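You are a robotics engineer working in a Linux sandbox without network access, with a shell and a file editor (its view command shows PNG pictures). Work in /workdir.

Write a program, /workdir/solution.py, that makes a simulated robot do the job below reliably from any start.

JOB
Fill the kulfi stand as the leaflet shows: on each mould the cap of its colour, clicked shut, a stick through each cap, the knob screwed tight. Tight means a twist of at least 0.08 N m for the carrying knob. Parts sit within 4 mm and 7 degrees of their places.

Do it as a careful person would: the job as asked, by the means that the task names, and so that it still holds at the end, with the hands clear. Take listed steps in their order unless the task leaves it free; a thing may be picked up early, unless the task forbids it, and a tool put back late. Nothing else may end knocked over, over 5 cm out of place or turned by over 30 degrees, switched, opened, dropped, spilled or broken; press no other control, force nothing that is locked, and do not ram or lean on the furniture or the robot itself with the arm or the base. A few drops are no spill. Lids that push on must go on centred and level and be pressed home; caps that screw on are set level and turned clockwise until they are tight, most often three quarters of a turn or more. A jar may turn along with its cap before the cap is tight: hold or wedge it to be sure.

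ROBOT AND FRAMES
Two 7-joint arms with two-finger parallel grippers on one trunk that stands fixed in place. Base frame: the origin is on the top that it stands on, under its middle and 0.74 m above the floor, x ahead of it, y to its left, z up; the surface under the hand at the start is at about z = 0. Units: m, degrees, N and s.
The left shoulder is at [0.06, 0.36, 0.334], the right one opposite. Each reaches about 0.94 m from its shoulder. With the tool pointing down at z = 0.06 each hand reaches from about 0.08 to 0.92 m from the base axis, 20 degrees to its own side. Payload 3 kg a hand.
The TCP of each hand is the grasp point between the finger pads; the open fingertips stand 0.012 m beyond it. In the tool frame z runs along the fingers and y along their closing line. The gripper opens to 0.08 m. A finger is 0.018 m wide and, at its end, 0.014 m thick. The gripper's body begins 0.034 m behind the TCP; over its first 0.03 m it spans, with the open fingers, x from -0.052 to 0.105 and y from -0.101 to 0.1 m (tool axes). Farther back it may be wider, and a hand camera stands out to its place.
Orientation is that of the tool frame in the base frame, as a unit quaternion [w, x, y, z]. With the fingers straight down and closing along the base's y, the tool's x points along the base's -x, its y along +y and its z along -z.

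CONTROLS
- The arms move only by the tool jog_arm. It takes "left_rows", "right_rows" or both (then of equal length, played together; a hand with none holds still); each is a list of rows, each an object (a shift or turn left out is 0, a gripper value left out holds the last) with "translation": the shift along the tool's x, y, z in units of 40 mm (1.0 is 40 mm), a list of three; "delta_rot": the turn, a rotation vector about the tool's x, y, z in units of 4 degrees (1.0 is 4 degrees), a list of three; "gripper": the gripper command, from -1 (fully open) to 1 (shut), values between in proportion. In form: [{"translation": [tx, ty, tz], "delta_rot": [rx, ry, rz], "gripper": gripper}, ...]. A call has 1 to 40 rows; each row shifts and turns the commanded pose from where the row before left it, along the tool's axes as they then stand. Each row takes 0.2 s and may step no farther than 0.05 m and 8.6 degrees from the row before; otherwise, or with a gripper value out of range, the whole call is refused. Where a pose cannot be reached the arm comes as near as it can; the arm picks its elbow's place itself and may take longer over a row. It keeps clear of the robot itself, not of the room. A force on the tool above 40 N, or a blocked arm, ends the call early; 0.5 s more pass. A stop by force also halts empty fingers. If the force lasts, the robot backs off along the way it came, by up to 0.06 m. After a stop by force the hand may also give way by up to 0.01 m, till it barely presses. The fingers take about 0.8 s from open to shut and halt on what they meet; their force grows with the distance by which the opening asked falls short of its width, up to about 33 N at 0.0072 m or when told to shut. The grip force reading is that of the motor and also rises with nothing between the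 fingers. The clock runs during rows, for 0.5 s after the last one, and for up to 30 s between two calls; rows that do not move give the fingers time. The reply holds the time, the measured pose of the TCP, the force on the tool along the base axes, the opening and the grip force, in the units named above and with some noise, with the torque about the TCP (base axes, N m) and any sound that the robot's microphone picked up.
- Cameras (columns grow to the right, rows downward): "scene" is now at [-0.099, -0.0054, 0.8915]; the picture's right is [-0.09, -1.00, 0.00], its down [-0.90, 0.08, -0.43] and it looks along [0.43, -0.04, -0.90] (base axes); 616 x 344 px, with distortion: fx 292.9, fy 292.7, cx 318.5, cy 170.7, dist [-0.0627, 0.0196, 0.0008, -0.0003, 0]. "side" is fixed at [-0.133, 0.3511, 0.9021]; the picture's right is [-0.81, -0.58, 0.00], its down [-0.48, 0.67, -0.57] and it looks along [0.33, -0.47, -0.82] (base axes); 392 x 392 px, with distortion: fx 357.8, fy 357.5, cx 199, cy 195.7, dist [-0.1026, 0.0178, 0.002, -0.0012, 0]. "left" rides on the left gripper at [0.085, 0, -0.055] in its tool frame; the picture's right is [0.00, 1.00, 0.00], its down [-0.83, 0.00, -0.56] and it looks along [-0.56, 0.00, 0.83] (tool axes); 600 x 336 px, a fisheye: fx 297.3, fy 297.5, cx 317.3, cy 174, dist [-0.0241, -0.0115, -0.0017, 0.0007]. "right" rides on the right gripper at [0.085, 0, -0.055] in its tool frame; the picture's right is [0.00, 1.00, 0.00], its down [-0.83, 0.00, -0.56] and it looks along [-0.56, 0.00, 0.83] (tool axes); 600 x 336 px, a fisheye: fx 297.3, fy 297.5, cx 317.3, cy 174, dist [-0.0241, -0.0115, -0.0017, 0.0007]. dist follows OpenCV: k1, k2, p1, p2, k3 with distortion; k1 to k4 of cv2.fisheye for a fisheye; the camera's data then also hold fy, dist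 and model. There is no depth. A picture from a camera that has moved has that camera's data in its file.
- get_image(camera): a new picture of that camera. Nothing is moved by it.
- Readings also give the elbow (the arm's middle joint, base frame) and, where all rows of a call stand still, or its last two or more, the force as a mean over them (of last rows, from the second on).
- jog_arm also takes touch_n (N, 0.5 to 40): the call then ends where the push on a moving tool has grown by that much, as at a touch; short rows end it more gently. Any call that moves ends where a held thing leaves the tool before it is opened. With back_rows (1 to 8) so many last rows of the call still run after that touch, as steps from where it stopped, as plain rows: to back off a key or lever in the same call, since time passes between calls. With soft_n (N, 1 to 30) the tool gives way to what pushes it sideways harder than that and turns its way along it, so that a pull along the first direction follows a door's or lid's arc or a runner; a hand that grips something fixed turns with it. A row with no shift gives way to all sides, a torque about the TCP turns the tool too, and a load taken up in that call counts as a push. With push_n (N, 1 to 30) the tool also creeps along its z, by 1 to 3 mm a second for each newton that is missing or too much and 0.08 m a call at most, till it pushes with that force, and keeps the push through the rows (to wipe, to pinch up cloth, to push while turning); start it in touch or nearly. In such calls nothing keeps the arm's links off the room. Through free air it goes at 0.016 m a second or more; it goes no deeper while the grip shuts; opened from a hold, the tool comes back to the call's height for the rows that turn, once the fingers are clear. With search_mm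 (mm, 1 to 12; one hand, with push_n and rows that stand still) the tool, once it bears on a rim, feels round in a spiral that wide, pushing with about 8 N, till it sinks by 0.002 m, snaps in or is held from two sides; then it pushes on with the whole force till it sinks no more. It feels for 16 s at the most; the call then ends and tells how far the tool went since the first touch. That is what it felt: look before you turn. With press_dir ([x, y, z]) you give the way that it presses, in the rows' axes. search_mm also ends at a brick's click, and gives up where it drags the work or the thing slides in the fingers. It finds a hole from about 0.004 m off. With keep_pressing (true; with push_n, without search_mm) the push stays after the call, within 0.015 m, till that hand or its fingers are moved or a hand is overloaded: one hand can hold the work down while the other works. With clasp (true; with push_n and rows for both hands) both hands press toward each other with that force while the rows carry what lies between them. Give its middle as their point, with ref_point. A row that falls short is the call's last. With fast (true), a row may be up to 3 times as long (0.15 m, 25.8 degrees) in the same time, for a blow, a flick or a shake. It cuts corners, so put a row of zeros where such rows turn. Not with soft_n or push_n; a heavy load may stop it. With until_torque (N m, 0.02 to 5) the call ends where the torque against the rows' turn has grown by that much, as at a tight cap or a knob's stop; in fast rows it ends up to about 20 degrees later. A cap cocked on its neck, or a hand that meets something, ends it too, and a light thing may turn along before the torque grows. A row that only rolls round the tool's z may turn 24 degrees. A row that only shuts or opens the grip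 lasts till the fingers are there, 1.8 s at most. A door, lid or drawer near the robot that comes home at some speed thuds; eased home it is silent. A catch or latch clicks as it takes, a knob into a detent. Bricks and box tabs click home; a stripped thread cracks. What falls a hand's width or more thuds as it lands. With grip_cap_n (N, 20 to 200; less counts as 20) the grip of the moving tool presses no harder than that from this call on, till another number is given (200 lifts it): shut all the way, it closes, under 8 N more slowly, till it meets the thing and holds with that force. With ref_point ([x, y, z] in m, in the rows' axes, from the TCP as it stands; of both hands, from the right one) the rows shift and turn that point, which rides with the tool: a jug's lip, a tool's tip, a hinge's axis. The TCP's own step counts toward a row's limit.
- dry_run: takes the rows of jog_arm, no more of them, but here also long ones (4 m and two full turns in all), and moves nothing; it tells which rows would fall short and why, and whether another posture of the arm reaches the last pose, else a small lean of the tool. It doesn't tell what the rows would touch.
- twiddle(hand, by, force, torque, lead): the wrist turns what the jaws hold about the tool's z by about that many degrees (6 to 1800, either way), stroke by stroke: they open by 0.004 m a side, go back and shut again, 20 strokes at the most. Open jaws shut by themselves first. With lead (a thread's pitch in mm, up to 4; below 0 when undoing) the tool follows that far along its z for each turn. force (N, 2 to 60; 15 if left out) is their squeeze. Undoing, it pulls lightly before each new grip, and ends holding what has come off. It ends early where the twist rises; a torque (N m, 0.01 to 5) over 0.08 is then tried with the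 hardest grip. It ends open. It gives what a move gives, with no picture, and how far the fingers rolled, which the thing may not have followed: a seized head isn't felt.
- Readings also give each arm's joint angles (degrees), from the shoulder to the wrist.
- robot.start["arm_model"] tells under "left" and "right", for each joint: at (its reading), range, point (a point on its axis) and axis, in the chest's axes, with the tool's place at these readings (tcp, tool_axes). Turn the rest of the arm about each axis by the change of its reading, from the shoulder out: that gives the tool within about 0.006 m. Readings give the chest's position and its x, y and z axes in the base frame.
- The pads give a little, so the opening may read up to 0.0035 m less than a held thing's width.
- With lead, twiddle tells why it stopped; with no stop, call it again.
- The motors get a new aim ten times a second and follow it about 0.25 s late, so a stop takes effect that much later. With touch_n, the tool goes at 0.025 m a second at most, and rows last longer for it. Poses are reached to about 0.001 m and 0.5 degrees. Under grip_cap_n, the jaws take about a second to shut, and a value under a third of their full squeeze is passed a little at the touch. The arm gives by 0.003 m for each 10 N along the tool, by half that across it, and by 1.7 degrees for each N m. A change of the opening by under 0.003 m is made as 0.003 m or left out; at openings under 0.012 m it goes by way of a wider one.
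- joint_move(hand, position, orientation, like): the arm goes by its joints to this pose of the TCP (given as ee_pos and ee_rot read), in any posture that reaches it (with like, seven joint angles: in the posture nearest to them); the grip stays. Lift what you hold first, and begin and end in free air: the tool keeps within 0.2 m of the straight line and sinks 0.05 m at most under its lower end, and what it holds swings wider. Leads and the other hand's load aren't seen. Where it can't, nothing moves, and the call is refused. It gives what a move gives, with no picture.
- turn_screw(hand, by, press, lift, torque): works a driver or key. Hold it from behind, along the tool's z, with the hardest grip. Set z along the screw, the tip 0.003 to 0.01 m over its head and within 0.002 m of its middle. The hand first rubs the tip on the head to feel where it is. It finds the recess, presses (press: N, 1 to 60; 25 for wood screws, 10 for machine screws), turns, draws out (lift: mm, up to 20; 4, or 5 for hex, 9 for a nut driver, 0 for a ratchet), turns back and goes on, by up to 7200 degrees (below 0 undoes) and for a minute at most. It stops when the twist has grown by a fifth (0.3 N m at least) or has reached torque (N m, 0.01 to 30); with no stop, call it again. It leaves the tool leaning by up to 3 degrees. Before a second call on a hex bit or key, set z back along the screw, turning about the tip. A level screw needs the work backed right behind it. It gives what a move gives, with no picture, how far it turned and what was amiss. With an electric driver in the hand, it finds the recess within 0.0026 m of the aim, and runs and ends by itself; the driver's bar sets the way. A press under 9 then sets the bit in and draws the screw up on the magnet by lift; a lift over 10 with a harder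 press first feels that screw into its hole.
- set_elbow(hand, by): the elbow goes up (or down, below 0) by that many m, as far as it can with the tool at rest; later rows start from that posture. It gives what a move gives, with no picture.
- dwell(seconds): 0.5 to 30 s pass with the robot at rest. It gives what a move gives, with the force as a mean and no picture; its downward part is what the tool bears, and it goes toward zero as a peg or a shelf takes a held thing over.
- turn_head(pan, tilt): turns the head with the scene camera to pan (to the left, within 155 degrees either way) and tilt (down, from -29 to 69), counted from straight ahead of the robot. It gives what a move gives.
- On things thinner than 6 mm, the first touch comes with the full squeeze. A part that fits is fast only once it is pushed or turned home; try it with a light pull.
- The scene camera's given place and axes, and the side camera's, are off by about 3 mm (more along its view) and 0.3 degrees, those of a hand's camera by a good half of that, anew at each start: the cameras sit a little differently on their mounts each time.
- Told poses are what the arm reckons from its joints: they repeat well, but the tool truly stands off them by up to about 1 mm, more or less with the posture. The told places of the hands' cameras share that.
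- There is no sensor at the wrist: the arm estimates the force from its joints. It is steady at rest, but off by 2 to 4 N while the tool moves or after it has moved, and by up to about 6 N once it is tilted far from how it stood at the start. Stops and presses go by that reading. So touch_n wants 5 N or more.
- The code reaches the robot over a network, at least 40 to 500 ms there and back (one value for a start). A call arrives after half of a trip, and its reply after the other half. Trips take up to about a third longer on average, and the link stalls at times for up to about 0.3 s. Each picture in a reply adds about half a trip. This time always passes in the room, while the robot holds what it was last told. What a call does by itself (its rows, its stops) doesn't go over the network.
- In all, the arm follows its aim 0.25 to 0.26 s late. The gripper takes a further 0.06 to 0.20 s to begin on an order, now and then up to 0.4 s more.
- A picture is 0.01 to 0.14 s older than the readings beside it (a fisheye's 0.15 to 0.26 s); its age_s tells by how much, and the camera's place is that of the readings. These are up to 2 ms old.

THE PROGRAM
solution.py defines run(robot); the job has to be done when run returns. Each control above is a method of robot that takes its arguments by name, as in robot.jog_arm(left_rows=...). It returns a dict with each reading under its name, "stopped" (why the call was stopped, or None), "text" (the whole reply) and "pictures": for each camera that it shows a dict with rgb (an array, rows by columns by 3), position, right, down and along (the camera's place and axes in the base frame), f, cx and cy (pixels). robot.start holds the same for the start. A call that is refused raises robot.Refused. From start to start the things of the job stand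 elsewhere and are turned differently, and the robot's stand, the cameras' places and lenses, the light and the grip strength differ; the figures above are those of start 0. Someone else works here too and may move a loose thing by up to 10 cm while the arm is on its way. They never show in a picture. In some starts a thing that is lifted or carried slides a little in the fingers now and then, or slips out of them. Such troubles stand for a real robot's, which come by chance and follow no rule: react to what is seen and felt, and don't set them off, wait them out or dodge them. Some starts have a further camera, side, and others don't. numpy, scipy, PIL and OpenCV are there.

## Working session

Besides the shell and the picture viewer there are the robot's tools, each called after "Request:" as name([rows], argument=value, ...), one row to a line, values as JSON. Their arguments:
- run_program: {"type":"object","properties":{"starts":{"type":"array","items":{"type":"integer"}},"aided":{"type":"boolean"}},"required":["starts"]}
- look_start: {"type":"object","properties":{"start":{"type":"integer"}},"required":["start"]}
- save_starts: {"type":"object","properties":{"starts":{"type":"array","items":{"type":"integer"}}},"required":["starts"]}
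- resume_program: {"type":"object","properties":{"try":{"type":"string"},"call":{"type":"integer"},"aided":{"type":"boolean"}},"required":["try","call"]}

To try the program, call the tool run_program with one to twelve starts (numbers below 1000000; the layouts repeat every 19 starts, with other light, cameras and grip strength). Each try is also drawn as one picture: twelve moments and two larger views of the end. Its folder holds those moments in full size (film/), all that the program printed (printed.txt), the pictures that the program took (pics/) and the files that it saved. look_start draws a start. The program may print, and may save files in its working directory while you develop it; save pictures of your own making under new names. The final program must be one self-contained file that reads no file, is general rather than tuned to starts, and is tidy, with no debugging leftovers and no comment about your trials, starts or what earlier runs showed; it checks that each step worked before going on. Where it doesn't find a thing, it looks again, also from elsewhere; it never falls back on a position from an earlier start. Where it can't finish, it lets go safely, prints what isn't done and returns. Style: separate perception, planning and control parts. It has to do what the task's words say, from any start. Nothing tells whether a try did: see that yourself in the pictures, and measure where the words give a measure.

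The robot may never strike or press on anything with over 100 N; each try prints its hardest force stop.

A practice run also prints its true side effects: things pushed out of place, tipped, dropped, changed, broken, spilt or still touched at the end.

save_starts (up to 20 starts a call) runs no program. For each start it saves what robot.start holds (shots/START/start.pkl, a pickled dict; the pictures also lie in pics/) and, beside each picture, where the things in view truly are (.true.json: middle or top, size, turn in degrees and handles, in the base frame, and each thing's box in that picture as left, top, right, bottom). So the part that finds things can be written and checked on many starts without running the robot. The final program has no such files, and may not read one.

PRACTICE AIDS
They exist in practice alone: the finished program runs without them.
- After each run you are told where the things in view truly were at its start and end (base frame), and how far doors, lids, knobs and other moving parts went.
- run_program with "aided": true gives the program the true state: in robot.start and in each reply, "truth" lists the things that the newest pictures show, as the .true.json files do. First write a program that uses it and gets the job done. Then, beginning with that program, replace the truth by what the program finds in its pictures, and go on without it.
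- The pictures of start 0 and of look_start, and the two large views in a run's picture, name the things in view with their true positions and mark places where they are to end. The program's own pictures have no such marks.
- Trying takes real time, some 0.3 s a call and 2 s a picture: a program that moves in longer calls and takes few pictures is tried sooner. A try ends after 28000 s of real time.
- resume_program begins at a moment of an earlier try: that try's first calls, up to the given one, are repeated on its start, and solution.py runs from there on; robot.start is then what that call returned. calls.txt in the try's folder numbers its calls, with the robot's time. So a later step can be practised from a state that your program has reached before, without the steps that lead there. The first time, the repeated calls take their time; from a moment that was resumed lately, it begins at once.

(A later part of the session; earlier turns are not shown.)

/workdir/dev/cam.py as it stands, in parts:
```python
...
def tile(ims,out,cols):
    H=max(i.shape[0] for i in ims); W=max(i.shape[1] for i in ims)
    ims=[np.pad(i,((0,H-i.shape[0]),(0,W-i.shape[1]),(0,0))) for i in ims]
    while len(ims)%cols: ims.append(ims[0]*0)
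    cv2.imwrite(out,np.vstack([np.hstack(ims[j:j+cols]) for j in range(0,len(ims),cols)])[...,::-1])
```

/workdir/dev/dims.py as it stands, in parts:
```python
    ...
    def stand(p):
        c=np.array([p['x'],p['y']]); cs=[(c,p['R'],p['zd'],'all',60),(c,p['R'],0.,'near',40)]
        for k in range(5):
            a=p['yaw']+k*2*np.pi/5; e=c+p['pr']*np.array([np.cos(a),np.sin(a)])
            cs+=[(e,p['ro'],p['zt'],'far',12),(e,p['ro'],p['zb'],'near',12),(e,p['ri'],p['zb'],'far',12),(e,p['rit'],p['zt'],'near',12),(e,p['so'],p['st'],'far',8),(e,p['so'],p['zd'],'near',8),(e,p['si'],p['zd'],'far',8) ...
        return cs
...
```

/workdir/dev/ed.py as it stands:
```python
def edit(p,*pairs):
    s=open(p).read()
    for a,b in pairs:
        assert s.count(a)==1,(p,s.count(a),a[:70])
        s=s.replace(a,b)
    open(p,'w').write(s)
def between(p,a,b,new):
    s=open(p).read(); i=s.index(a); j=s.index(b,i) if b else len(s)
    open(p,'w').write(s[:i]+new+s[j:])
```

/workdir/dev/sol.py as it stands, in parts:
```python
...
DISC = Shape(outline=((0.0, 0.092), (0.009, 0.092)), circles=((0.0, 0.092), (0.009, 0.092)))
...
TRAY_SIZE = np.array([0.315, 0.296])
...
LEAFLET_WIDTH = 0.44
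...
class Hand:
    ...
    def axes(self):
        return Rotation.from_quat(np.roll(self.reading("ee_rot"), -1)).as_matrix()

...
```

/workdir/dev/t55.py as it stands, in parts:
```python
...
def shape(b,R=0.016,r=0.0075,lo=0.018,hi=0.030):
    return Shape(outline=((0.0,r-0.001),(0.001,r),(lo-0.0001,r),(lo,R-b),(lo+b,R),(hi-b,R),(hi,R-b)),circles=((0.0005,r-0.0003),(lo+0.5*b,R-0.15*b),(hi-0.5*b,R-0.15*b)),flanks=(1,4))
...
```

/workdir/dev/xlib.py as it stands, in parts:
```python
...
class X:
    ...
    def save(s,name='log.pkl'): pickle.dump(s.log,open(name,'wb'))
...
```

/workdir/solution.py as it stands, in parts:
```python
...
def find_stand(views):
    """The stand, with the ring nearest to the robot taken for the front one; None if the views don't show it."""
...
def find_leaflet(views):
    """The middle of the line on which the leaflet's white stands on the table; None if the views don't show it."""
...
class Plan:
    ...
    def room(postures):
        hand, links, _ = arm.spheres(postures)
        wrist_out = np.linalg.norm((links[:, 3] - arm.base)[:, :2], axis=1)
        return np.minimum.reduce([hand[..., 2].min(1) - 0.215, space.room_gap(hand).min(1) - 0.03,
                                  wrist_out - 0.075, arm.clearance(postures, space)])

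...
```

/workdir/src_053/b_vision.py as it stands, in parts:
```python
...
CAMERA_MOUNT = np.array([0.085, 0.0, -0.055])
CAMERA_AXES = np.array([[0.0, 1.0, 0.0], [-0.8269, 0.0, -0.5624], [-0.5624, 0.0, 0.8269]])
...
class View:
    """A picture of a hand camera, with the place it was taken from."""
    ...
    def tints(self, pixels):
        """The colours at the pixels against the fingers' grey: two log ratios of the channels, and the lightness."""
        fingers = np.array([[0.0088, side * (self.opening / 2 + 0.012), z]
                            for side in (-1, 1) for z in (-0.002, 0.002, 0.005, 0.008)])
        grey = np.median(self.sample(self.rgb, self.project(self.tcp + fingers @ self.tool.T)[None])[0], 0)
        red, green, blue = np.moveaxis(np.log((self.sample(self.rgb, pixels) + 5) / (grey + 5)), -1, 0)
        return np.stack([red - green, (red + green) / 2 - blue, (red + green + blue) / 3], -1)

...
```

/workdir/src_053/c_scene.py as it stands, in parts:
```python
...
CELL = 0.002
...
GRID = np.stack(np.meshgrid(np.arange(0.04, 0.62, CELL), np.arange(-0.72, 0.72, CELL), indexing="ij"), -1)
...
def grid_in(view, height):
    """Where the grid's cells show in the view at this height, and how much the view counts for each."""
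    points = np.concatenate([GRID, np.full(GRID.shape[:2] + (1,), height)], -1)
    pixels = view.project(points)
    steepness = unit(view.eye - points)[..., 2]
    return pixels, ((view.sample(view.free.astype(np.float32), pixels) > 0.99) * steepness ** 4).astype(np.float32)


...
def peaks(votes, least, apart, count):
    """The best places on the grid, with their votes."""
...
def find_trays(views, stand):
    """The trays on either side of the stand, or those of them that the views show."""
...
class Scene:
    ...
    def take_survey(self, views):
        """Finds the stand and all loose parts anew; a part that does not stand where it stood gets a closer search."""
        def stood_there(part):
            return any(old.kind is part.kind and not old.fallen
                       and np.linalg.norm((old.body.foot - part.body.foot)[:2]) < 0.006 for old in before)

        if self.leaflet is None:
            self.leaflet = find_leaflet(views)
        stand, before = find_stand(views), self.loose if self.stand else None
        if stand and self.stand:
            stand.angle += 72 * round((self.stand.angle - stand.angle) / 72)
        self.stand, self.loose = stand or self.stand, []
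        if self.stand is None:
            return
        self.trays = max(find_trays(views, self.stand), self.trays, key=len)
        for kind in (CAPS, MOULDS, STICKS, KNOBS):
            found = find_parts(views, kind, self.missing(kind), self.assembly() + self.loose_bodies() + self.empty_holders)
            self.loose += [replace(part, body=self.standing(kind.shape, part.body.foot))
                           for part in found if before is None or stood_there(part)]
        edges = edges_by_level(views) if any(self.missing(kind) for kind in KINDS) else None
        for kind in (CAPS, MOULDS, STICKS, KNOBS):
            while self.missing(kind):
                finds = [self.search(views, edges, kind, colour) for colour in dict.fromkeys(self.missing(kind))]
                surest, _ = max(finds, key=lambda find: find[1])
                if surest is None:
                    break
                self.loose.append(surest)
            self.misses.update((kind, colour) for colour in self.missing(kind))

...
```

Request:
resume_program(try="053_start219", call=63)

```text
start 219: the program ran to its end; ended at 111 s after 2 calls; force stops 1, the hardest at 74 N; side effects: none; picture: runs/054_start219/film.png
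truly, at the start (base frame, m): kulfi stand middle [0.34, 0.108, 0.074], turned -16.0 degrees; mango mould middle [0.253, 0.315, 0.048], turned -90.0 degrees; bamboo stick middle [0.405, -0.086, 0.074], turned -89.0 degrees; pista mould middle [0.393, 0.475, 0.048], turned -90.0 degrees; bamboo stick middle [0.406, -0.136, 0.074], turned -89.0 degrees; rose mould middle [0.328, 0.385, 0.048], turned -90.0 degrees; bamboo stick middle [0.407, -0.186, 0.074], turned -89.0 degrees; malai mould middle [0.451, 0.319, 0.048], turned -77.0 degrees; bamboo stick middle [0.408, -0.236, 0.074], turned -89.0 degrees; jamun mould middle [0.271, 0.413, 0.048], turned 95.0 degrees; bamboo stick middle [0.409, -0.286, 0.074], turned -89.0 degrees; yellow mould cap middle [0.306, -0.168, 0.016], turned -89.0 degrees; green mould cap middle [0.217, -0.175, 0.016], turned -89.0 degrees; pink mould cap middle [0.31, -0.083, 0.016], turned -89.0 degrees; white mould cap middle [0.22, -0.09, 0.016], turned -89.0 degrees; purple mould cap middle [0.223, -0.26, 0.016], turned -89.0 degrees
truly, at the end (base frame, m): kulfi stand middle [0.34, 0.108, 0.074], turned -16.0 degrees; mango mould middle [0.276, 0.106, 0.056], turned 62.0 degrees; bamboo stick middle [0.405, -0.086, 0.074], turned -89.0 degrees; pista mould middle [0.393, 0.475, 0.048], turned -90.0 degrees; bamboo stick middle [0.406, -0.136, 0.074], turned -89.0 degrees; rose mould middle [0.328, 0.385, 0.048], turned -90.0 degrees; bamboo stick middle [0.407, -0.186, 0.074], turned -89.0 degrees; malai mould middle [0.451, 0.319, 0.048], turned -77.0 degrees; bamboo stick middle [0.408, -0.236, 0.074], turned -89.0 degrees; jamun mould middle [0.271, 0.413, 0.048], turned 95.0 degrees; bamboo stick middle [0.409, -0.286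, 0.074], turned -89.0 degrees; yellow mould cap middle [0.306, -0.168, 0.016], turned -89.0 degrees; green mould cap middle [0.217, -0.175, 0.016], turned -89.0 degrees; pink mould cap middle [0.31, -0.083, 0.016], turned -89.0 degrees; white mould cap middle [0.22, -0.09, 0.016], turned -89.0 degrees; purple mould cap middle [0.223, -0.26, 0.016], turned -89.0 degrees
time_s: 110.9
left_ee_pos: [0.3549, 0.6387, 0.3691]
left_ee_rot: [0.139, 0.046, 0.979, -0.141]
left_ft_force: [-1.0, 1.0, 0.5]
left_torque: [0.06, 0.13, 0.12]
left_gripper_width: 0.0801
left_finger_force: 0.1
left_joint angles: [-9.4, -32.1, -38.4, 139.9, 3.9, 66.9, -50.0]
left_elbow: [-0.06, 0.392, 0.636]
right_ee_pos: [0.2096, -0.7923, 0.3853]
right_ee_rot: [0.103, 0.17, 0.957, 0.21]
right_ft_force: [-0.7, -1.4, -0.9]
right_torque: [0.16, -0.1, -0.28]
right_gripper_width: 0.0643
right_finger_force: 0.1
right_joint angles: [-1.0, -24.3, -69.4, 118.2, 0.7, 84.9, -45.7]
right_elbow: [-0.045, -0.4359, 0.6338]
chest position: [-0.0002, -0.0001, 0.334]
chest axes: [[1.0, -0.0002, 0.0], [0.0002, 1.0, 0.0], [0.0, 0.0, 1.0]]
head pan, tilt: [8.9, 63.4]
stops so far: 1, the hardest at 74 N
stopped (left hand): the force on the tool passed its limit at 74 N (the readings are from after the stop); the commanded pose is now the measured one
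```

```bash
cd /workdir && export OMP_NUM_THREADS=1 OPENBLAS_NUM_THREADS=1 && cp dev/final_053.py solution.py && grep -n "class View" -A32 src/b_vision.py | head -60; cat > dev/t103.py <<'E'
from vt import *
from PIL import Image
def runviews(run,n=None):
    out=[]
    for f in sorted(glob.glob(f'/workdir/runs/{run}/pics/*_left.png')+glob.glob(f'/workdir/runs/{run}/pics/*_right.png')):
        if '/000_' in f: continue
        p=json.load(open(f[:-3]+'json')); p['rgb']=np.array(Image.open(f).convert('RGB'))
        cam=np.array([p['right'],p['down'],p['along']]); tool=cam.T@CAMERA_AXES
        v=View(p,np.array(p['position'])-tool@CAMERA_MOUNT,0.08,CAMERA_MOUNT); v.name=f.split('/')[-1]; out.append(v)
        if n and len(out)>=n: break
    return out
if __name__=='__main__':
    ROOM=pickle.load(open('/workdir/dev/room.pkl','rb'))
    print({s:ROOM[s][1].round(3).tolist() for s in sorted(ROOM) if ROOM[s][1] is not None})
    for s in range(212,224):
        V=runviews(f'053_start{s}',8)[2:]
        print(s,s%19,find_leaflet(V),find_stand(V).centre)
E
python3 dev/t103.py
```

```text
107:class View:
108-    """A picture of a hand camera, with the place it was taken from."""
109-
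110-    def __init__(self, picture, tcp, opening, mount):
111-        self.rgb = np.asarray(picture["rgb"], np.float32)
112-        self.axes = np.array([picture["right"], picture["down"], picture["along"]], float)
113-        self.focal = np.array([picture["f"], picture["fy"]], float)
114-        self.centre = np.array([picture["cx"], picture["cy"]], float)
115-        self.distortion = np.array(picture["dist"], float)
116-        self.tcp = np.array(tcp, float)
117-        self.tool = self.axes.T @ CAMERA_AXES
118-        self.eye = self.tcp + self.tool @ mount
119-        self.opening = opening
120-        smooth = cv2.GaussianBlur(self.rgb, (0, 0), 0.7)
121-        self.gradient = [cv2.Scharr(smooth, cv2.CV_32F, dx, 1 - dx) / 32 for dx in (1, 0)]
122-        grain = np.median(np.linalg.norm(self.gradient[0], axis=2))
123-        self.faint = 1.2 + 1.5 * grain
124-        self.free = self._free_pixels()
125-
126-    @property
127-    def pixels(self):
128-        return np.indices(self.rgb.shape[1::-1]).T
129-
130-    def _free_pixels(self):
131-        """Where the picture shows the room: inside the lens's circle and beside the fingers."""
132-        free = np.zeros(self.rgb.shape[:2], np.uint8)
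133-        cv2.circle(free, tuple(int(c) for c in self.centre), int(self.focal[0]), 1, -1)
134-        free[:2], free[-2:], free[:, :2], free[:, -2:] = 0, 0, 0, 0
135-        for side in (-1, 1):
136-            corners = (FINGER_CORNERS + [0, self.opening / 2, 0]) * [1, side, 1]
137-            outline = self.project(self.tcp + corners @ self.tool.T)
138-            cv2.fillConvexPoly(free, cv2.convexHull(np.round(outline).astype(np.int32)), 0)
139-        return free.astype(bool)
{0: [0.554, -0.11], 1: [0.556, -0.006], 2: [0.554, -0.106], 3: [0.554, -0.062], 4: [0.55, 0.008], 5: [0.55, 0.008], 6: [0.556, -0.016], 7: [0.556, 0.126], 8: [0.55, -0.044], 9: [0.556, 0.02], 10: [0.498, 0.088], 11: [0.55, 0.008], 12: [0.556, 0.054], 13: [0.55, 0.062]}
212 3 [ 0.554 -0.062] [ 0.4   -0.058]
213 4 [0.552 0.008] [0.422 0.032]
214 5 [0.55  0.012] [0.422 0.022]
215 6 [ 0.558 -0.022] [0.388 0.014]
216 7 [0.618 0.718] [0.338 0.104]
217 8 [ 0.55  -0.046] [ 0.404 -0.064]
218 9 [0.556 0.014] [0.42  0.006]
219 10 [ 0.618 -0.282] [0.338 0.106]
220 11 [0.552 0.008] [0.392 0.024]
221 12 [0.558 0.054] [0.34  0.062]
222 13 [0.55 0.06] [0.404 0.06 ]
223 14 [ 0.55  -0.094] [ 0.334 -0.092]
```

```bash
cd /workdir && ls runs/054_start219/pics runs/054_start219/film; python3 - <<'E'
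from PIL import Image
import glob
fs=sorted(glob.glob('/workdir/runs/054_start219/pics/*.png'))[-2:]
ims=[Image.open(f).convert('RGB') for f in fs]; print(fs)
W=max(i.width for i in ims)*2
o=Image.new('RGB',(W,sum(i.height*2 for i in ims))); y=0
for i in ims: o.paste(i.resize((i.width*2,i.height*2),Image.BICUBIC),(0,y)); y+=i.height*2
o.save('/workdir/dev/a.png')
E
```

```text
runs/054_start219/film:
00_0s.png
01_11s.png
02_17s.png
03_30s.png
04_49s.png
05_55s.png
06_68s.png
07_77s.png
08_90s.png
09_103s.png
10_109s.png
11_111s.png

runs/054_start219/pics:
081_scene.json
081_scene.png
082_left.json
082_left.png
['/workdir/runs/054_start219/pics/081_scene.png', '/workdir/runs/054_start219/pics/082_left.png']
```

View /workdir/dev/a.png

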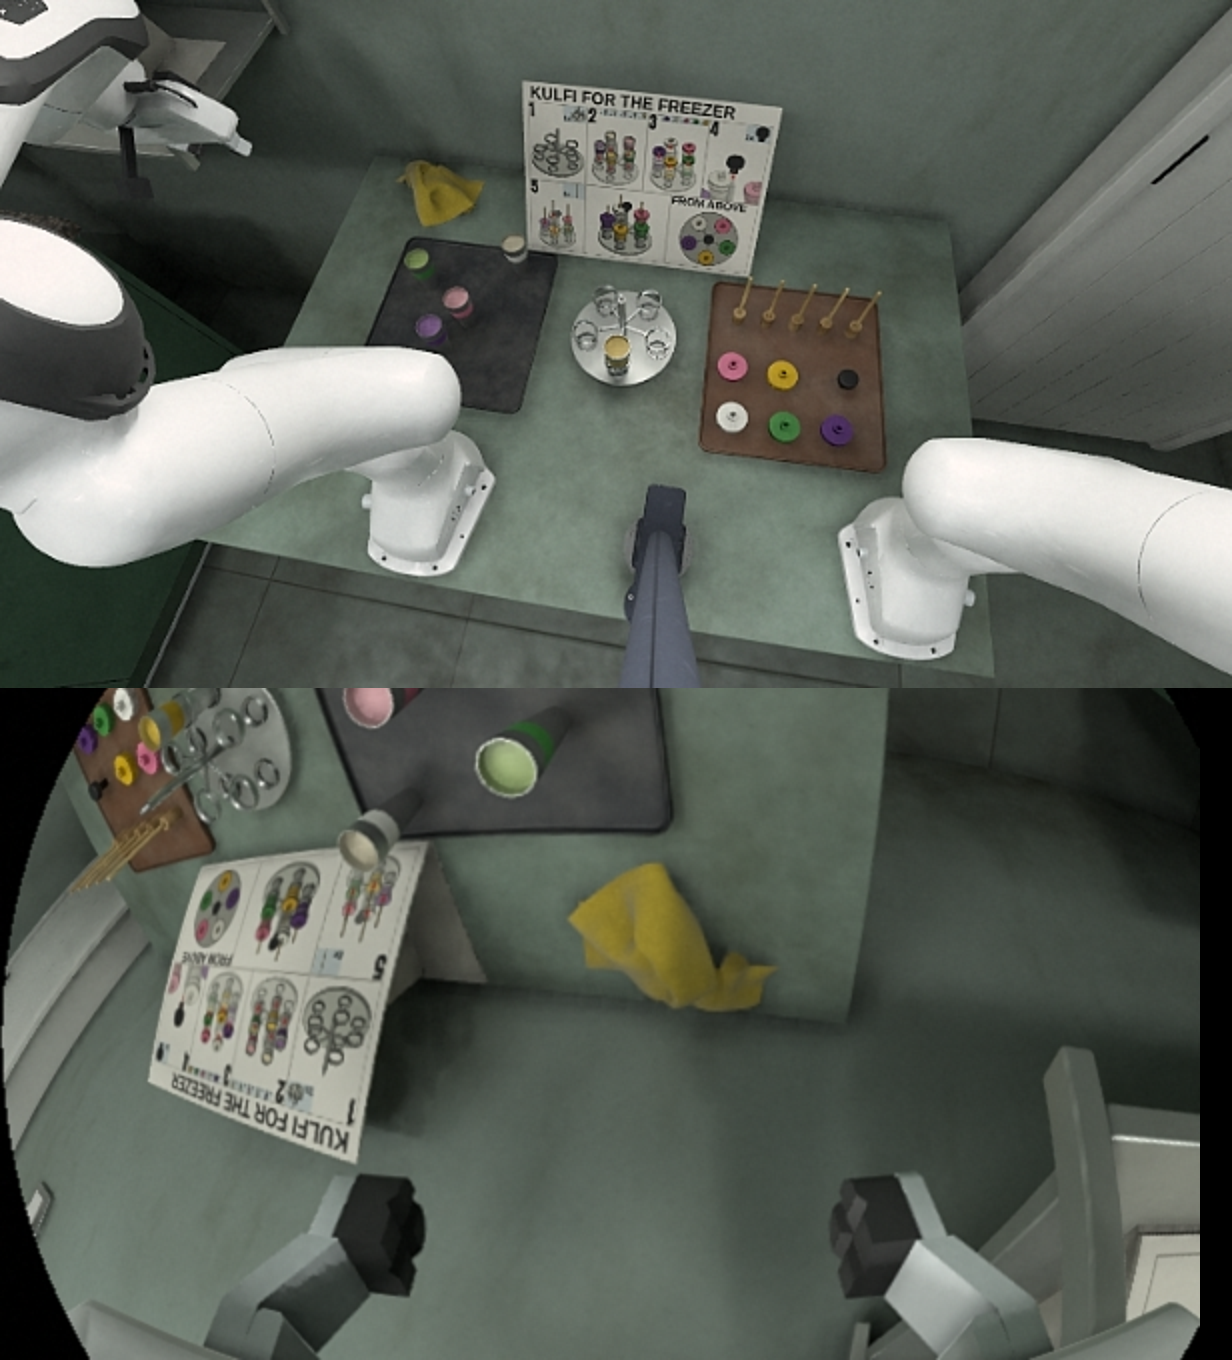

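```bash
cd /workdir && export OMP_NUM_THREADS=1 OPENBLAS_NUM_THREADS=1 && grep -n -E "^(GRID|CELL|WORK_MIDDLE)" -A1 src/*.py; grep -n -E "def (grid_in|peaks|mean_on_grid)" -A14 src/*.py | cut -d- -f3- | head -60; grep -n "def tints" -A14 src/b_vision.py; grep -n "def find_trays" -A34 src/c_scene.py; cat > dev/t104.py <<'E'
from t103 import *
ims=[]
for s in (216,219,212):
    V=runviews(f'053_start{s}',8)[2:]
    white,weights=np.zeros((2,*GRID.shape[:2]),np.float32); rgb=np.zeros((*GRID.shape[:2],3))
    for view in V:
        pixels,weight=grid_in(view,0.0); l=view.tints(pixels)[...,2]
        white+=weight*np.clip((l-np.percentile(l[weight>0],70))/0.3,0,1); weights+=weight
        rgb+=weight[...,None]*cv2.remap(view.rgb,*pixels.astype(np.float32).transpose(2,0,1),1)
    w=white/(weights+0.01); strip=cv2.blur(w,(round(LEAFLET_WIDTH/CELL),5)); sc=(np.roll(strip,-3,0)-np.roll(strip,3,0))*(GRID[...,0]>0.44)
    print(s,[(p.round(3).tolist(),round(float(v),2)) for p,v in peaks(sc,0.1,0.1,4)])
    g=lambda a:np.repeat((a.clip(0,1)*255)[...,None],3,2)
    ims+=[(rgb/(weights[...,None]+0.01))[::-1,::-1].astype(np.uint8),g(w)[::-1,::-1].astype(np.uint8)]
tile(ims,cols=2)
E
python3 dev/t104.py
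```

```text
src/c_scene.py:7:CELL = 0.002
src/c_scene.py-8-LEAST_SCORE = 0.27
--
src/c_scene.py:21:WORK_MIDDLE = np.array([0.38, 0.0])
src/c_scene.py-22-ASIDE = 0.042  # how far the stand may be moved out of a part's way
src/c_scene.py:23:GRID = np.stack(np.meshgrid(np.arange(0.04, 0.62, CELL), np.arange(-0.72, 0.72, CELL), indexing="ij"), -1)
src/c_scene.py-24-
src/c_scene.py:30:def grid_in(view, height):
    """Where the grid's cells show in the view at this height, and how much the view counts for each."""
    points = np.concatenate([GRID, np.full(GRID.shape[:2] + (1,), height)], -1)
    pixels = view.project(points)
    steepness = unit(view.eye - points)[..., 2]
    return pixels, ((view.sample(view.free.astype(np.float32), pixels) > 0.99) * steepness ** 4).astype(np.float32)


def edges_on_grid(view, height, directions):
    """For each direction, how clearly the view shows a level edge across it in each cell; and the cells' weights."""
    pixels, weight = grid_in(view, height)
    flat = view.sample(cv2.GaussianBlur(view.rgb, (0, 0), 0.8), pixels)
    gx, gy = (cv2.Scharr(flat, cv2.CV_32F, dy, 1 - dy) / 32 for dy in (0, 1))
    xx, xy, yy = (gx * gx).sum(2), (gx * gy).sum(2), (gy * gy).sum(2)
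    edges = []

src/c_scene.py:67:def mean_on_grid(views, images, heights):
    """For each cell of the grid, the mean of the views' images at these heights over it."""
    total, weights = np.zeros((2, *GRID.shape[:2]), np.float32)
    for view, image in zip(views, images):
        for height in heights:
            pixels, weight = grid_in(view, height)
            total += weight * view.sample(image, pixels)
            weights += weight
    return total / (weights + 0.2 * len(heights))


def rod_image(view):
    """How clearly each pixel lies on something thin and yellowish (0 to 1)."""
    yellow = cv2.GaussianBlur(view.rgb @ np.float32([1, 1, -2]), (0, 0), 1.0)
    ridge = cv2.morphologyEx(yellow, cv2.MORPH_TOPHAT, cv2.getStructuringElement(cv2.MORPH_ELLIPSE, (17, 17)))

src/c_scene.py:97:def peaks(votes, least, apart, count):
    """The best places on the grid, with their votes."""
    votes, found = cv2.GaussianBlur(votes, (0, 0), 0.8), []
    while len(found) < count and votes.max() > least:
        place = GRID[np.unravel_index(votes.argmax(), votes.shape)]
        found.append((place, float(votes.max())))
        votes = votes * (np.linalg.norm(GRID - place, axis=2) > apart)
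    return found


@dataclass
class Stand:
    """The kulfi stand: its centre on the table, and the direction from there to the yellow mould's ring."""
    centre: np.ndarray
    angle: float
179:    def tints(self, pixels):
180-        """The colours at the pixels against the fingers' grey: two log ratios of the channels, and the lightness."""
181-        fingers = np.array([[0.0088, side * (self.opening / 2 + 0.012), z]
182-                            for side in (-1, 1) for z in (-0.002, 0.002, 0.005, 0.008)])
183-        grey = np.median(self.sample(self.rgb, self.project(self.tcp + fingers @ self.tool.T)[None])[0], 0)
184-        red, green, blue = np.moveaxis(np.log((self.sample(self.rgb, pixels) + 5) / (grey + 5)), -1, 0)
185-        return np.stack([red - green, (red + green) / 2 - blue, (red + green + blue) / 3], -1)
186-
187-    def edges_across(self, pixels, normals, reach, keep=6):
188-        """The offsets (px) along each normal at which an edge crosses it, and how clear each is (0 to 1)."""
189-        offsets = np.arange(-reach - 1, reach + 1.01, 0.5)
190-        along = normals[:, ::-1] * [1, -1]
191-        line = pixels[:, None] + offsets[:, None] * normals[:, None]
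192-        gx, gy = (sum(self.sample(g, line + k * along[:, None]) for k in (-1, 0, 1)) / 3 for g in self.gradient)
193-        across = np.linalg.norm(gx * normals[:, None, :1] + gy * normals[:, None, 1:], axis=2)
204:def find_trays(views, stand):
205-    """The trays on either side of the stand, or those of them that the views show."""
206-    seen = [edges_on_grid(view, TRAY_RIM, np.eye(2)) for view in views]
207-    edges = sum(edge * weight for edge, weight in seen) / (sum(weight for _, weight in seen) + 0.1)
208-    edges, angles = [cv2.blur(edge, (3, 3)) for edge in edges], np.arange(-24.0, 24.1, 1.5)
209-    middle, votes = int(TRAY_SIZE.max() / CELL * 0.75), []
210-    for angle in angles:
211-        axes, vote = heading(angle + np.array([0, 90])), 0
212-        for i, edge in enumerate(edges):
213-            sides = (np.array([-0.5, 0.5])[:, None, None] * TRAY_SIZE[i] * axes[i]
214-                     + np.linspace(-0.45, 0.45, 100)[:, None] * TRAY_SIZE[1 - i] * axes[1 - i])
215-            kernel = np.zeros((2 * middle + 1, 2 * middle + 1), np.float32)
216-            np.add.at(kernel, tuple(np.round(sides.reshape(-1, 2) / CELL).astype(int).T + middle), 1 / 400)
217-            vote = vote + cv2.filter2D(edge, -1, kernel, borderType=cv2.BORDER_CONSTANT)
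218-        votes.append(vote)
219-    best, aside = np.argmax(votes, 0), np.abs(GRID[..., 1] - stand.centre[1]) > 0.17
220-    return [Tray(place, angles[best[cell_at(place)]])
221-            for place, _ in peaks(np.max(votes, 0) * aside, 0.35, TRAY_SIZE.min(), 2)]
222-
223-
224-def find_leaflet(views):
225-    """The middle of the line on which the leaflet's white stands on the table; None if the views don't show it."""
226-    white, weights = np.zeros((2, *GRID.shape[:2]), np.float32)
227-    for view in views:
228-        pixels, weight = grid_in(view, 0.0)
229-        lightness = view.tints(pixels)[..., 2]
230-        if weight.any():
231-            white += weight * np.clip((lightness - np.percentile(lightness[weight > 0], 70)) / 0.3, 0, 1)
232-            weights += weight
233-    strip = cv2.blur(white / (weights + 0.01), (round(LEAFLET_WIDTH / CELL), 5))
234-    found = peaks((np.roll(strip, -3, 0) - np.roll(strip, 3, 0)) * (GRID[..., 0] > 0.44), 0.3, 0.1, 1)
235-    return found[0][0] if found else None
236-
237-
238-def clear_of(bodies, radius):
216 [([0.618, 0.718], 0.74), ([0.556, 0.128], 0.73), ([0.618, 0.618], 0.68), ([0.618, -0.306], 0.64)]
219 [([0.618, -0.282], 0.77), ([0.498, 0.096], 0.69), ([0.618, -0.382], 0.66), ([0.498, -0.004], 0.6)]
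212 [([0.554, -0.062], 0.66), ([0.618, 0.374], 0.59), ([0.554, -0.162], 0.53), ([0.554, 0.038], 0.53)]
```

View /workdir/dev/a.png

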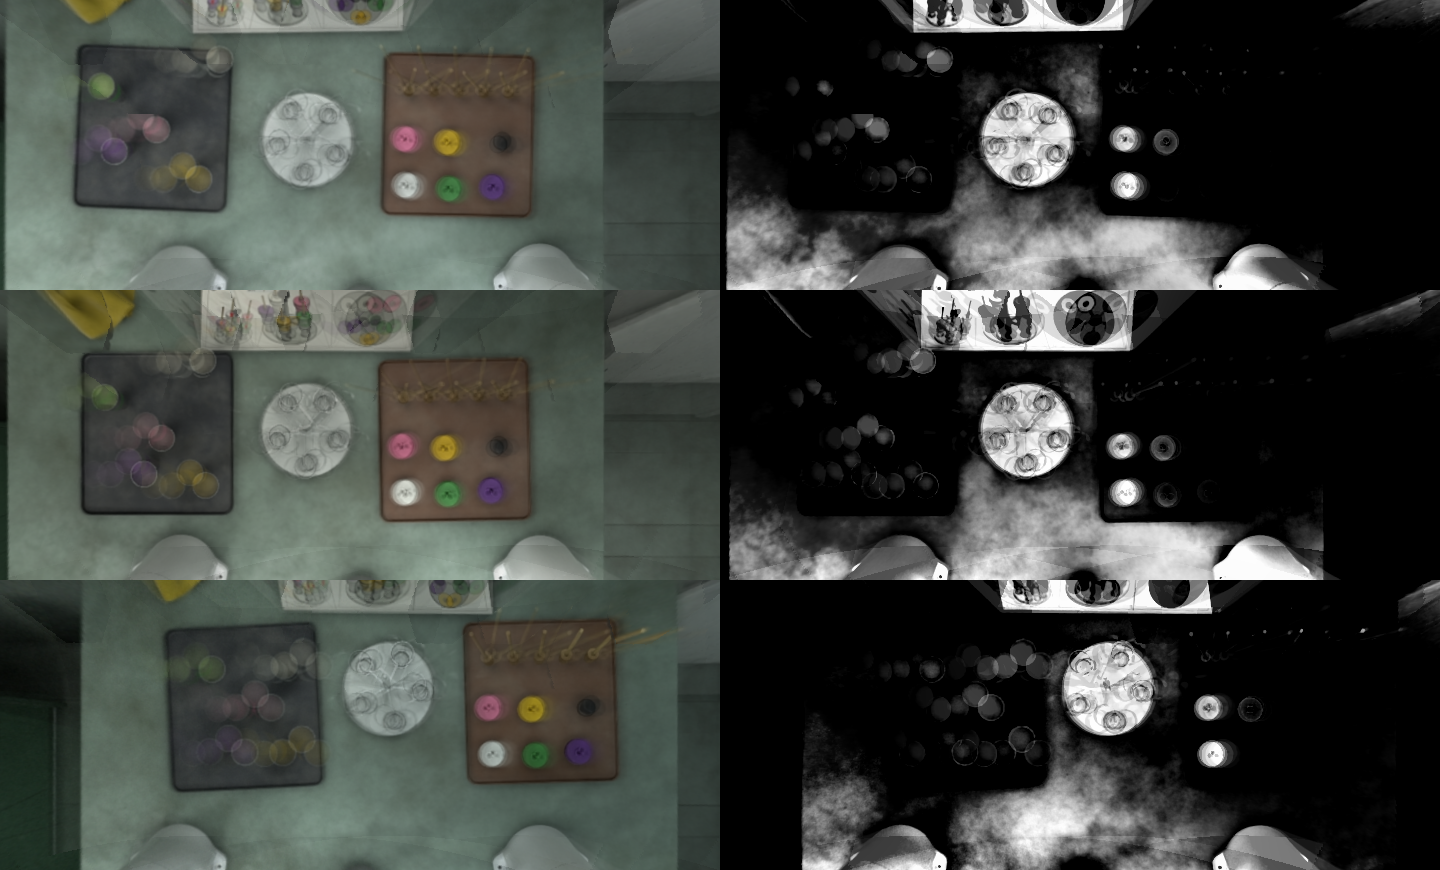

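```bash
cd /workdir && export OMP_NUM_THREADS=1 OPENBLAS_NUM_THREADS=1 && grep -n "np.roll" src/*.py | cut -c1-170; python3 - <<'E'
import sys; sys.path.insert(0,'dev')
from ed import edit
edit('src/c_scene.py',('''def find_leaflet(views):
    """The middle of the line on which the leaflet's white stands on the table; None if the views don't show it."""
''','''def find_leaflet(views, stand):
    """The middle of the line on which the leaflet's white stands behind the stand; None if the views don't show it."""
'''),('''    found = peaks((np.roll(strip, -3, 0) - np.roll(strip, 3, 0)) * (GRID[..., 0] > 0.44), 0.3, 0.1, 1)
''','''    behind = (GRID[..., 0] > stand.centre[0] + DISC.radius) & (np.abs(GRID[..., 1] - stand.centre[1]) < 0.1)
    found = peaks(np.pad(strip[6:] - strip[:-6], ((3, 3), (0, 0))) * behind, 0.4, 0.1, 1)
'''),('''        if self.leaflet is None:
            self.leaflet = find_leaflet(views)
        stand, before''','''        stand, before'''),('''        self.trays = max(find_trays''','''        if self.leaflet is None:
            self.leaflet = find_leaflet(views, self.stand)
        self.trays = max(find_trays'''))
E
cat > dev/t105.py <<'E'
from t103 import *
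import os,re
runs={}
for d in sorted(glob.glob('/workdir/runs/0[2-5]*_start*')):
    s=int(d.split('start')[-1])
    if len(glob.glob(d+'/pics/*_left.png'))>6 and os.path.exists(d+'/pics/000_left.png'): runs[s]=d.split('/')[-1]
half=int(sys.argv[1]); res={}
_p=sol.peaks; LAST=[None]
def pk(v,*a): LAST[0]=v; return _p(v,*a)
sol.peaks=pk
for s in sorted(runs)[half::2]:
    V=runviews(runs[s],8)[2:]
    if not all(abs(v.tcp[2]-0.35)<0.05 and v.axes[2,2]<-0.98 for v in V): continue
    st=find_stand(V); lf=find_leaflet(V,st); sc=LAST[0]
    best=_p(sc,0,0.1,1)[0]; other=cv2.GaussianBlur(sc,(0,0),0.8)[np.abs(GRID[...,0]-best[0][0])>0.012].max()
    tr=find_trays(V,st); tv=[v for _,v in _p(LAST[0],0.0,TRAY_SIZE.min(),3)]
    res[s]=dict(lf=lf,best=best[1],other=other,stand=st.centre,trays=[(*t.centre,t.angle) for t in tr],tv=tv)
pickle.dump(res,open(f'/workdir/dev/lf{half}.pkl','wb'))
E
(timeout 560 python3 dev/t105.py 0 > dev/o1.txt 2>&1 &); sleep 3; timeout 560 python3 dev/t105.py 1; sleep 10; cat dev/o1.txt; ls -la dev/lf*.pkl
```

```text
src/c_scene.py:234:    found = peaks((np.roll(strip, -3, 0) - np.roll(strip, 3, 0)) * (GRID[..., 0] > 0.44), 0.3, 0.1, 1)
src/c_scene.py:280:    return sum(np.roll(each, -np.round(offset[:2] / CELL).astype(int), (0, 1))
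src/e_control.py:49:        return Rotation.from_quat(np.roll(self.reading("ee_rot"), -1)).as_matrix()
src/e_control.py:155:                         orientation=np.roll(quaternion, 1).tolist(), like=like.tolist())["stopped"]:
-rw-r--r-- 1 agent agent 8519 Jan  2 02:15 dev/lf0.pkl
-rw-r--r-- 1 agent agent 8519 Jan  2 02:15 dev/lf1.pkl
```

```bash
cd /workdir && cat > dev/t106.py <<'E'
import pickle,numpy as np,collections
np.set_printoptions(precision=3,suppress=True,linewidth=200)
R={**pickle.load(open('dev/lf0.pkl','rb')),**pickle.load(open('dev/lf1.pkl','rb'))}; print(len(R),'surveys')
by=collections.defaultdict(list)
for s,r in R.items(): by[s%19].append(r)
for k in sorted(by):
    L=np.array([r['lf'] if r['lf'] is not None else [np.nan]*2 for r in by[k]]); st=by[k][0]['stand']
    T=np.array([sorted(r['trays'],key=lambda t:t[1]) for r in by[k] if len(r['trays'])==2])
    print(k,len(L),'x',L[:,0].min().round(3),L[:,0].max().round(3),'y',L[:,1].min().round(3),L[:,1].max().round(3),'-stand',(L.mean(0)-st),'best>=%.2f other<=%.2f'%(min(r['best'] for r in by[k]),max(r['other'] for r in by[k])),'trays',len(T),np.ptp(T,axis=0).max(0),'mid-lf %.3f'%(T[:,:,1].mean()-L[:,1].mean()),'tv %.2f %.2f'%(min(r['tv'][1] for r in by[k]),max(r['tv'][2] for r in by[k])))
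E
python3 dev/t106.py; sed -n 272,284p src/c_scene.py; ls -d runs/0[2-5]*_start* | sed 's/.*start//' | sort -un | wc -l
```

```text
58 surveys
0 3 x 0.554 0.558 y -0.116 -0.112 -stand [ 0.216 -0.031] best>=0.69 other<=0.06 trays 3 [0.004 0.004 1.5  ] mid-lf 0.013 tv 0.60 0.23
1 3 x 0.556 0.558 y -0.008 -0.004 -stand [ 0.155 -0.008] best>=0.74 other<=0.05 trays 3 [0.002 0.002 0.   ] mid-lf 0.009 tv 0.56 0.22
2 2 x 0.552 0.552 y -0.108 -0.108 -stand [ 0.188 -0.016] best>=0.73 other<=0.08 trays 2 [0.002 0.002 0.   ] mid-lf 0.015 tv 0.63 0.21
3 4 x 0.552 0.554 y -0.064 -0.06 -stand [ 0.156 -0.002] best>=0.66 other<=0.07 trays 4 [0.002 0.004 0.   ] mid-lf -0.004 tv 0.61 0.21
4 4 x 0.55 0.552 y 0.006 0.008 -stand [ 0.129 -0.025] best>=0.68 other<=0.06 trays 4 [0.002 0.002 1.5  ] mid-lf 0.005 tv 0.63 0.20
5 3 x 0.548 0.552 y 0.01 0.012 -stand [ 0.126 -0.011] best>=0.58 other<=0.08 trays 3 [0.006 0.004 1.5  ] mid-lf -0.008 tv 0.58 0.22
6 3 x 0.556 0.558 y -0.022 -0.016 -stand [ 0.169 -0.035] best>=0.74 other<=0.06 trays 3 [0.002 0.004 0.   ] mid-lf 0.016 tv 0.60 0.20
7 4 x 0.554 0.56 y 0.128 0.128 -stand [0.217 0.022] best>=0.73 other<=0.07 trays 4 [0.004 0.002 0.   ] mid-lf -0.022 tv 0.58 0.24
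8 4 x 0.548 0.552 y -0.046 -0.04 -stand [0.146 0.019] best>=0.75 other<=0.04 trays 4 [0.004 0.006 0.   ] mid-lf -0.008 tv 0.54 0.23
9 3 x 0.552 0.558 y 0.014 0.02 -stand [0.133 0.008] best>=0.72 other<=0.08 trays 3 [0.004 0.004 0.   ] mid-lf -0.019 tv 0.59 0.20
10 4 x 0.498 0.5 y 0.096 0.098 -stand [ 0.161 -0.009] best>=0.66 other<=0.12 trays 4 [0.004 0.004 1.5  ] mid-lf 0.010 tv 0.61 0.23
11 3 x 0.548 0.552 y 0.004 0.01 -stand [ 0.16  -0.017] best>=0.69 other<=0.06 trays 3 [0.006 0.004 0.   ] mid-lf 0.001 tv 0.64 0.20
12 4 x 0.556 0.558 y 0.054 0.056 -stand [ 0.218 -0.009] best>=0.70 other<=0.10 trays 4 [0.004 0.004 1.5  ] mid-lf 0.001 tv 0.60 0.23
13 3 x 0.55 0.552 y 0.06 0.064 -stand [0.147 0.   ] best>=0.70 other<=0.08 trays 3 [0.006 0.004 0.   ] mid-lf 0.001 tv 0.59 0.21
14 3 x 0.548 0.55 y -0.094 -0.09 -stand [ 0.217 -0.001] best>=0.76 other<=0.07 trays 3 [0.004 0.004 1.5  ] mid-lf 0.007 tv 0.58 0.21
15 1 x 0.55 0.55 y -0.04 -0.04 -stand [0.146 0.016] best>=0.75 other<=0.02 trays 1 [0. 0. 0.] mid-lf -0.020 tv 0.60 0.20
16 2 x 0.55 0.55 y 0.026 0.028 -stand [ 0.198 -0.095] best>=0.66 other<=0.08 trays 2 [0.002 0.002 0.   ] mid-lf 0.078 tv 0.62 0.24
17 3 x 0.556 0.556 y 0.002 0.006 -stand [0.204 0.006] best>=0.81 other<=0.03 trays 3 [0.002 0.004 1.5  ] mid-lf -0.002 tv 0.57 0.20
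18 2 x 0.55 0.552 y -0.098 -0.092 -stand [ 0.147 -0.009] best>=0.75 other<=0.04 trays 2 [0.002 0.002 0.   ] mid-lf -0.004 tv 0.63 0.22
        return np.array([cv2.dilate(edge, np.ones((3, 3))) for edge in edges]) * weight, weight

    sums = [[sum(part) for part in zip(*(widened(*edges_on_grid(view, height, DIRECTIONS)) for view in views))]
            for height in LEVELS]
    return [edges / (weights + 0.1) for edges, weights in sums]


def gathered(maps, offsets):
    """For each cell, the mean of the maps, each read at its offset from that cell."""
    return sum(np.roll(each, -np.round(offset[:2] / CELL).astype(int), (0, 1))
               for each, offset in zip(maps, offsets)) / len(offsets)


156
```

```bash
cd /workdir && export OMP_NUM_THREADS=1 OPENBLAS_NUM_THREADS=1 && python3 - <<'E'
from PIL import Image
import glob
fs=['shots/16/pics/000_scene.png','shots/7/pics/000_scene.png']
import os
fs=[f if os.path.exists(f) else glob.glob(os.path.dirname(f)+'/*scene.png')[0] for f in fs]
ims=[Image.open(f).convert('RGB') for f in fs]
o=Image.new('RGB',(sum(i.width for i in ims),max(i.height for i in ims))); x=0
for i in ims: o.paste(i,(x,0)); x+=i.width
o.save('dev/b.png')
E
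sed -e "s/for s in (216,219,212):/for s in ('051_start16','050_start7'):/; s/runviews(f'053_start{s}',8)/runviews(s,8)/" dev/t104.py > dev/t107.py; python3 dev/t107.py; python3 - <<'E'
from PIL import Image
a,b=Image.open('/workdir/dev/a.png'),Image.open('/workdir/dev/b.png')
o=Image.new('RGB',(max(a.width,b.width),a.height+b.height)); o.paste(a,(0,0)); o.paste(b,(0,a.height)); o.save('/workdir/dev/a.png')
E
```

```text
051_start16 [([0.55, 0.02], 0.75), ([0.618, 0.718], 0.68), ([0.618, 0.618], 0.62), ([0.55, 0.12], 0.62)]
050_start7 [([0.556, 0.128], 0.76), ([0.618, 0.718], 0.62), ([0.556, 0.028], 0.62), ([0.556, 0.228], 0.58)]
```

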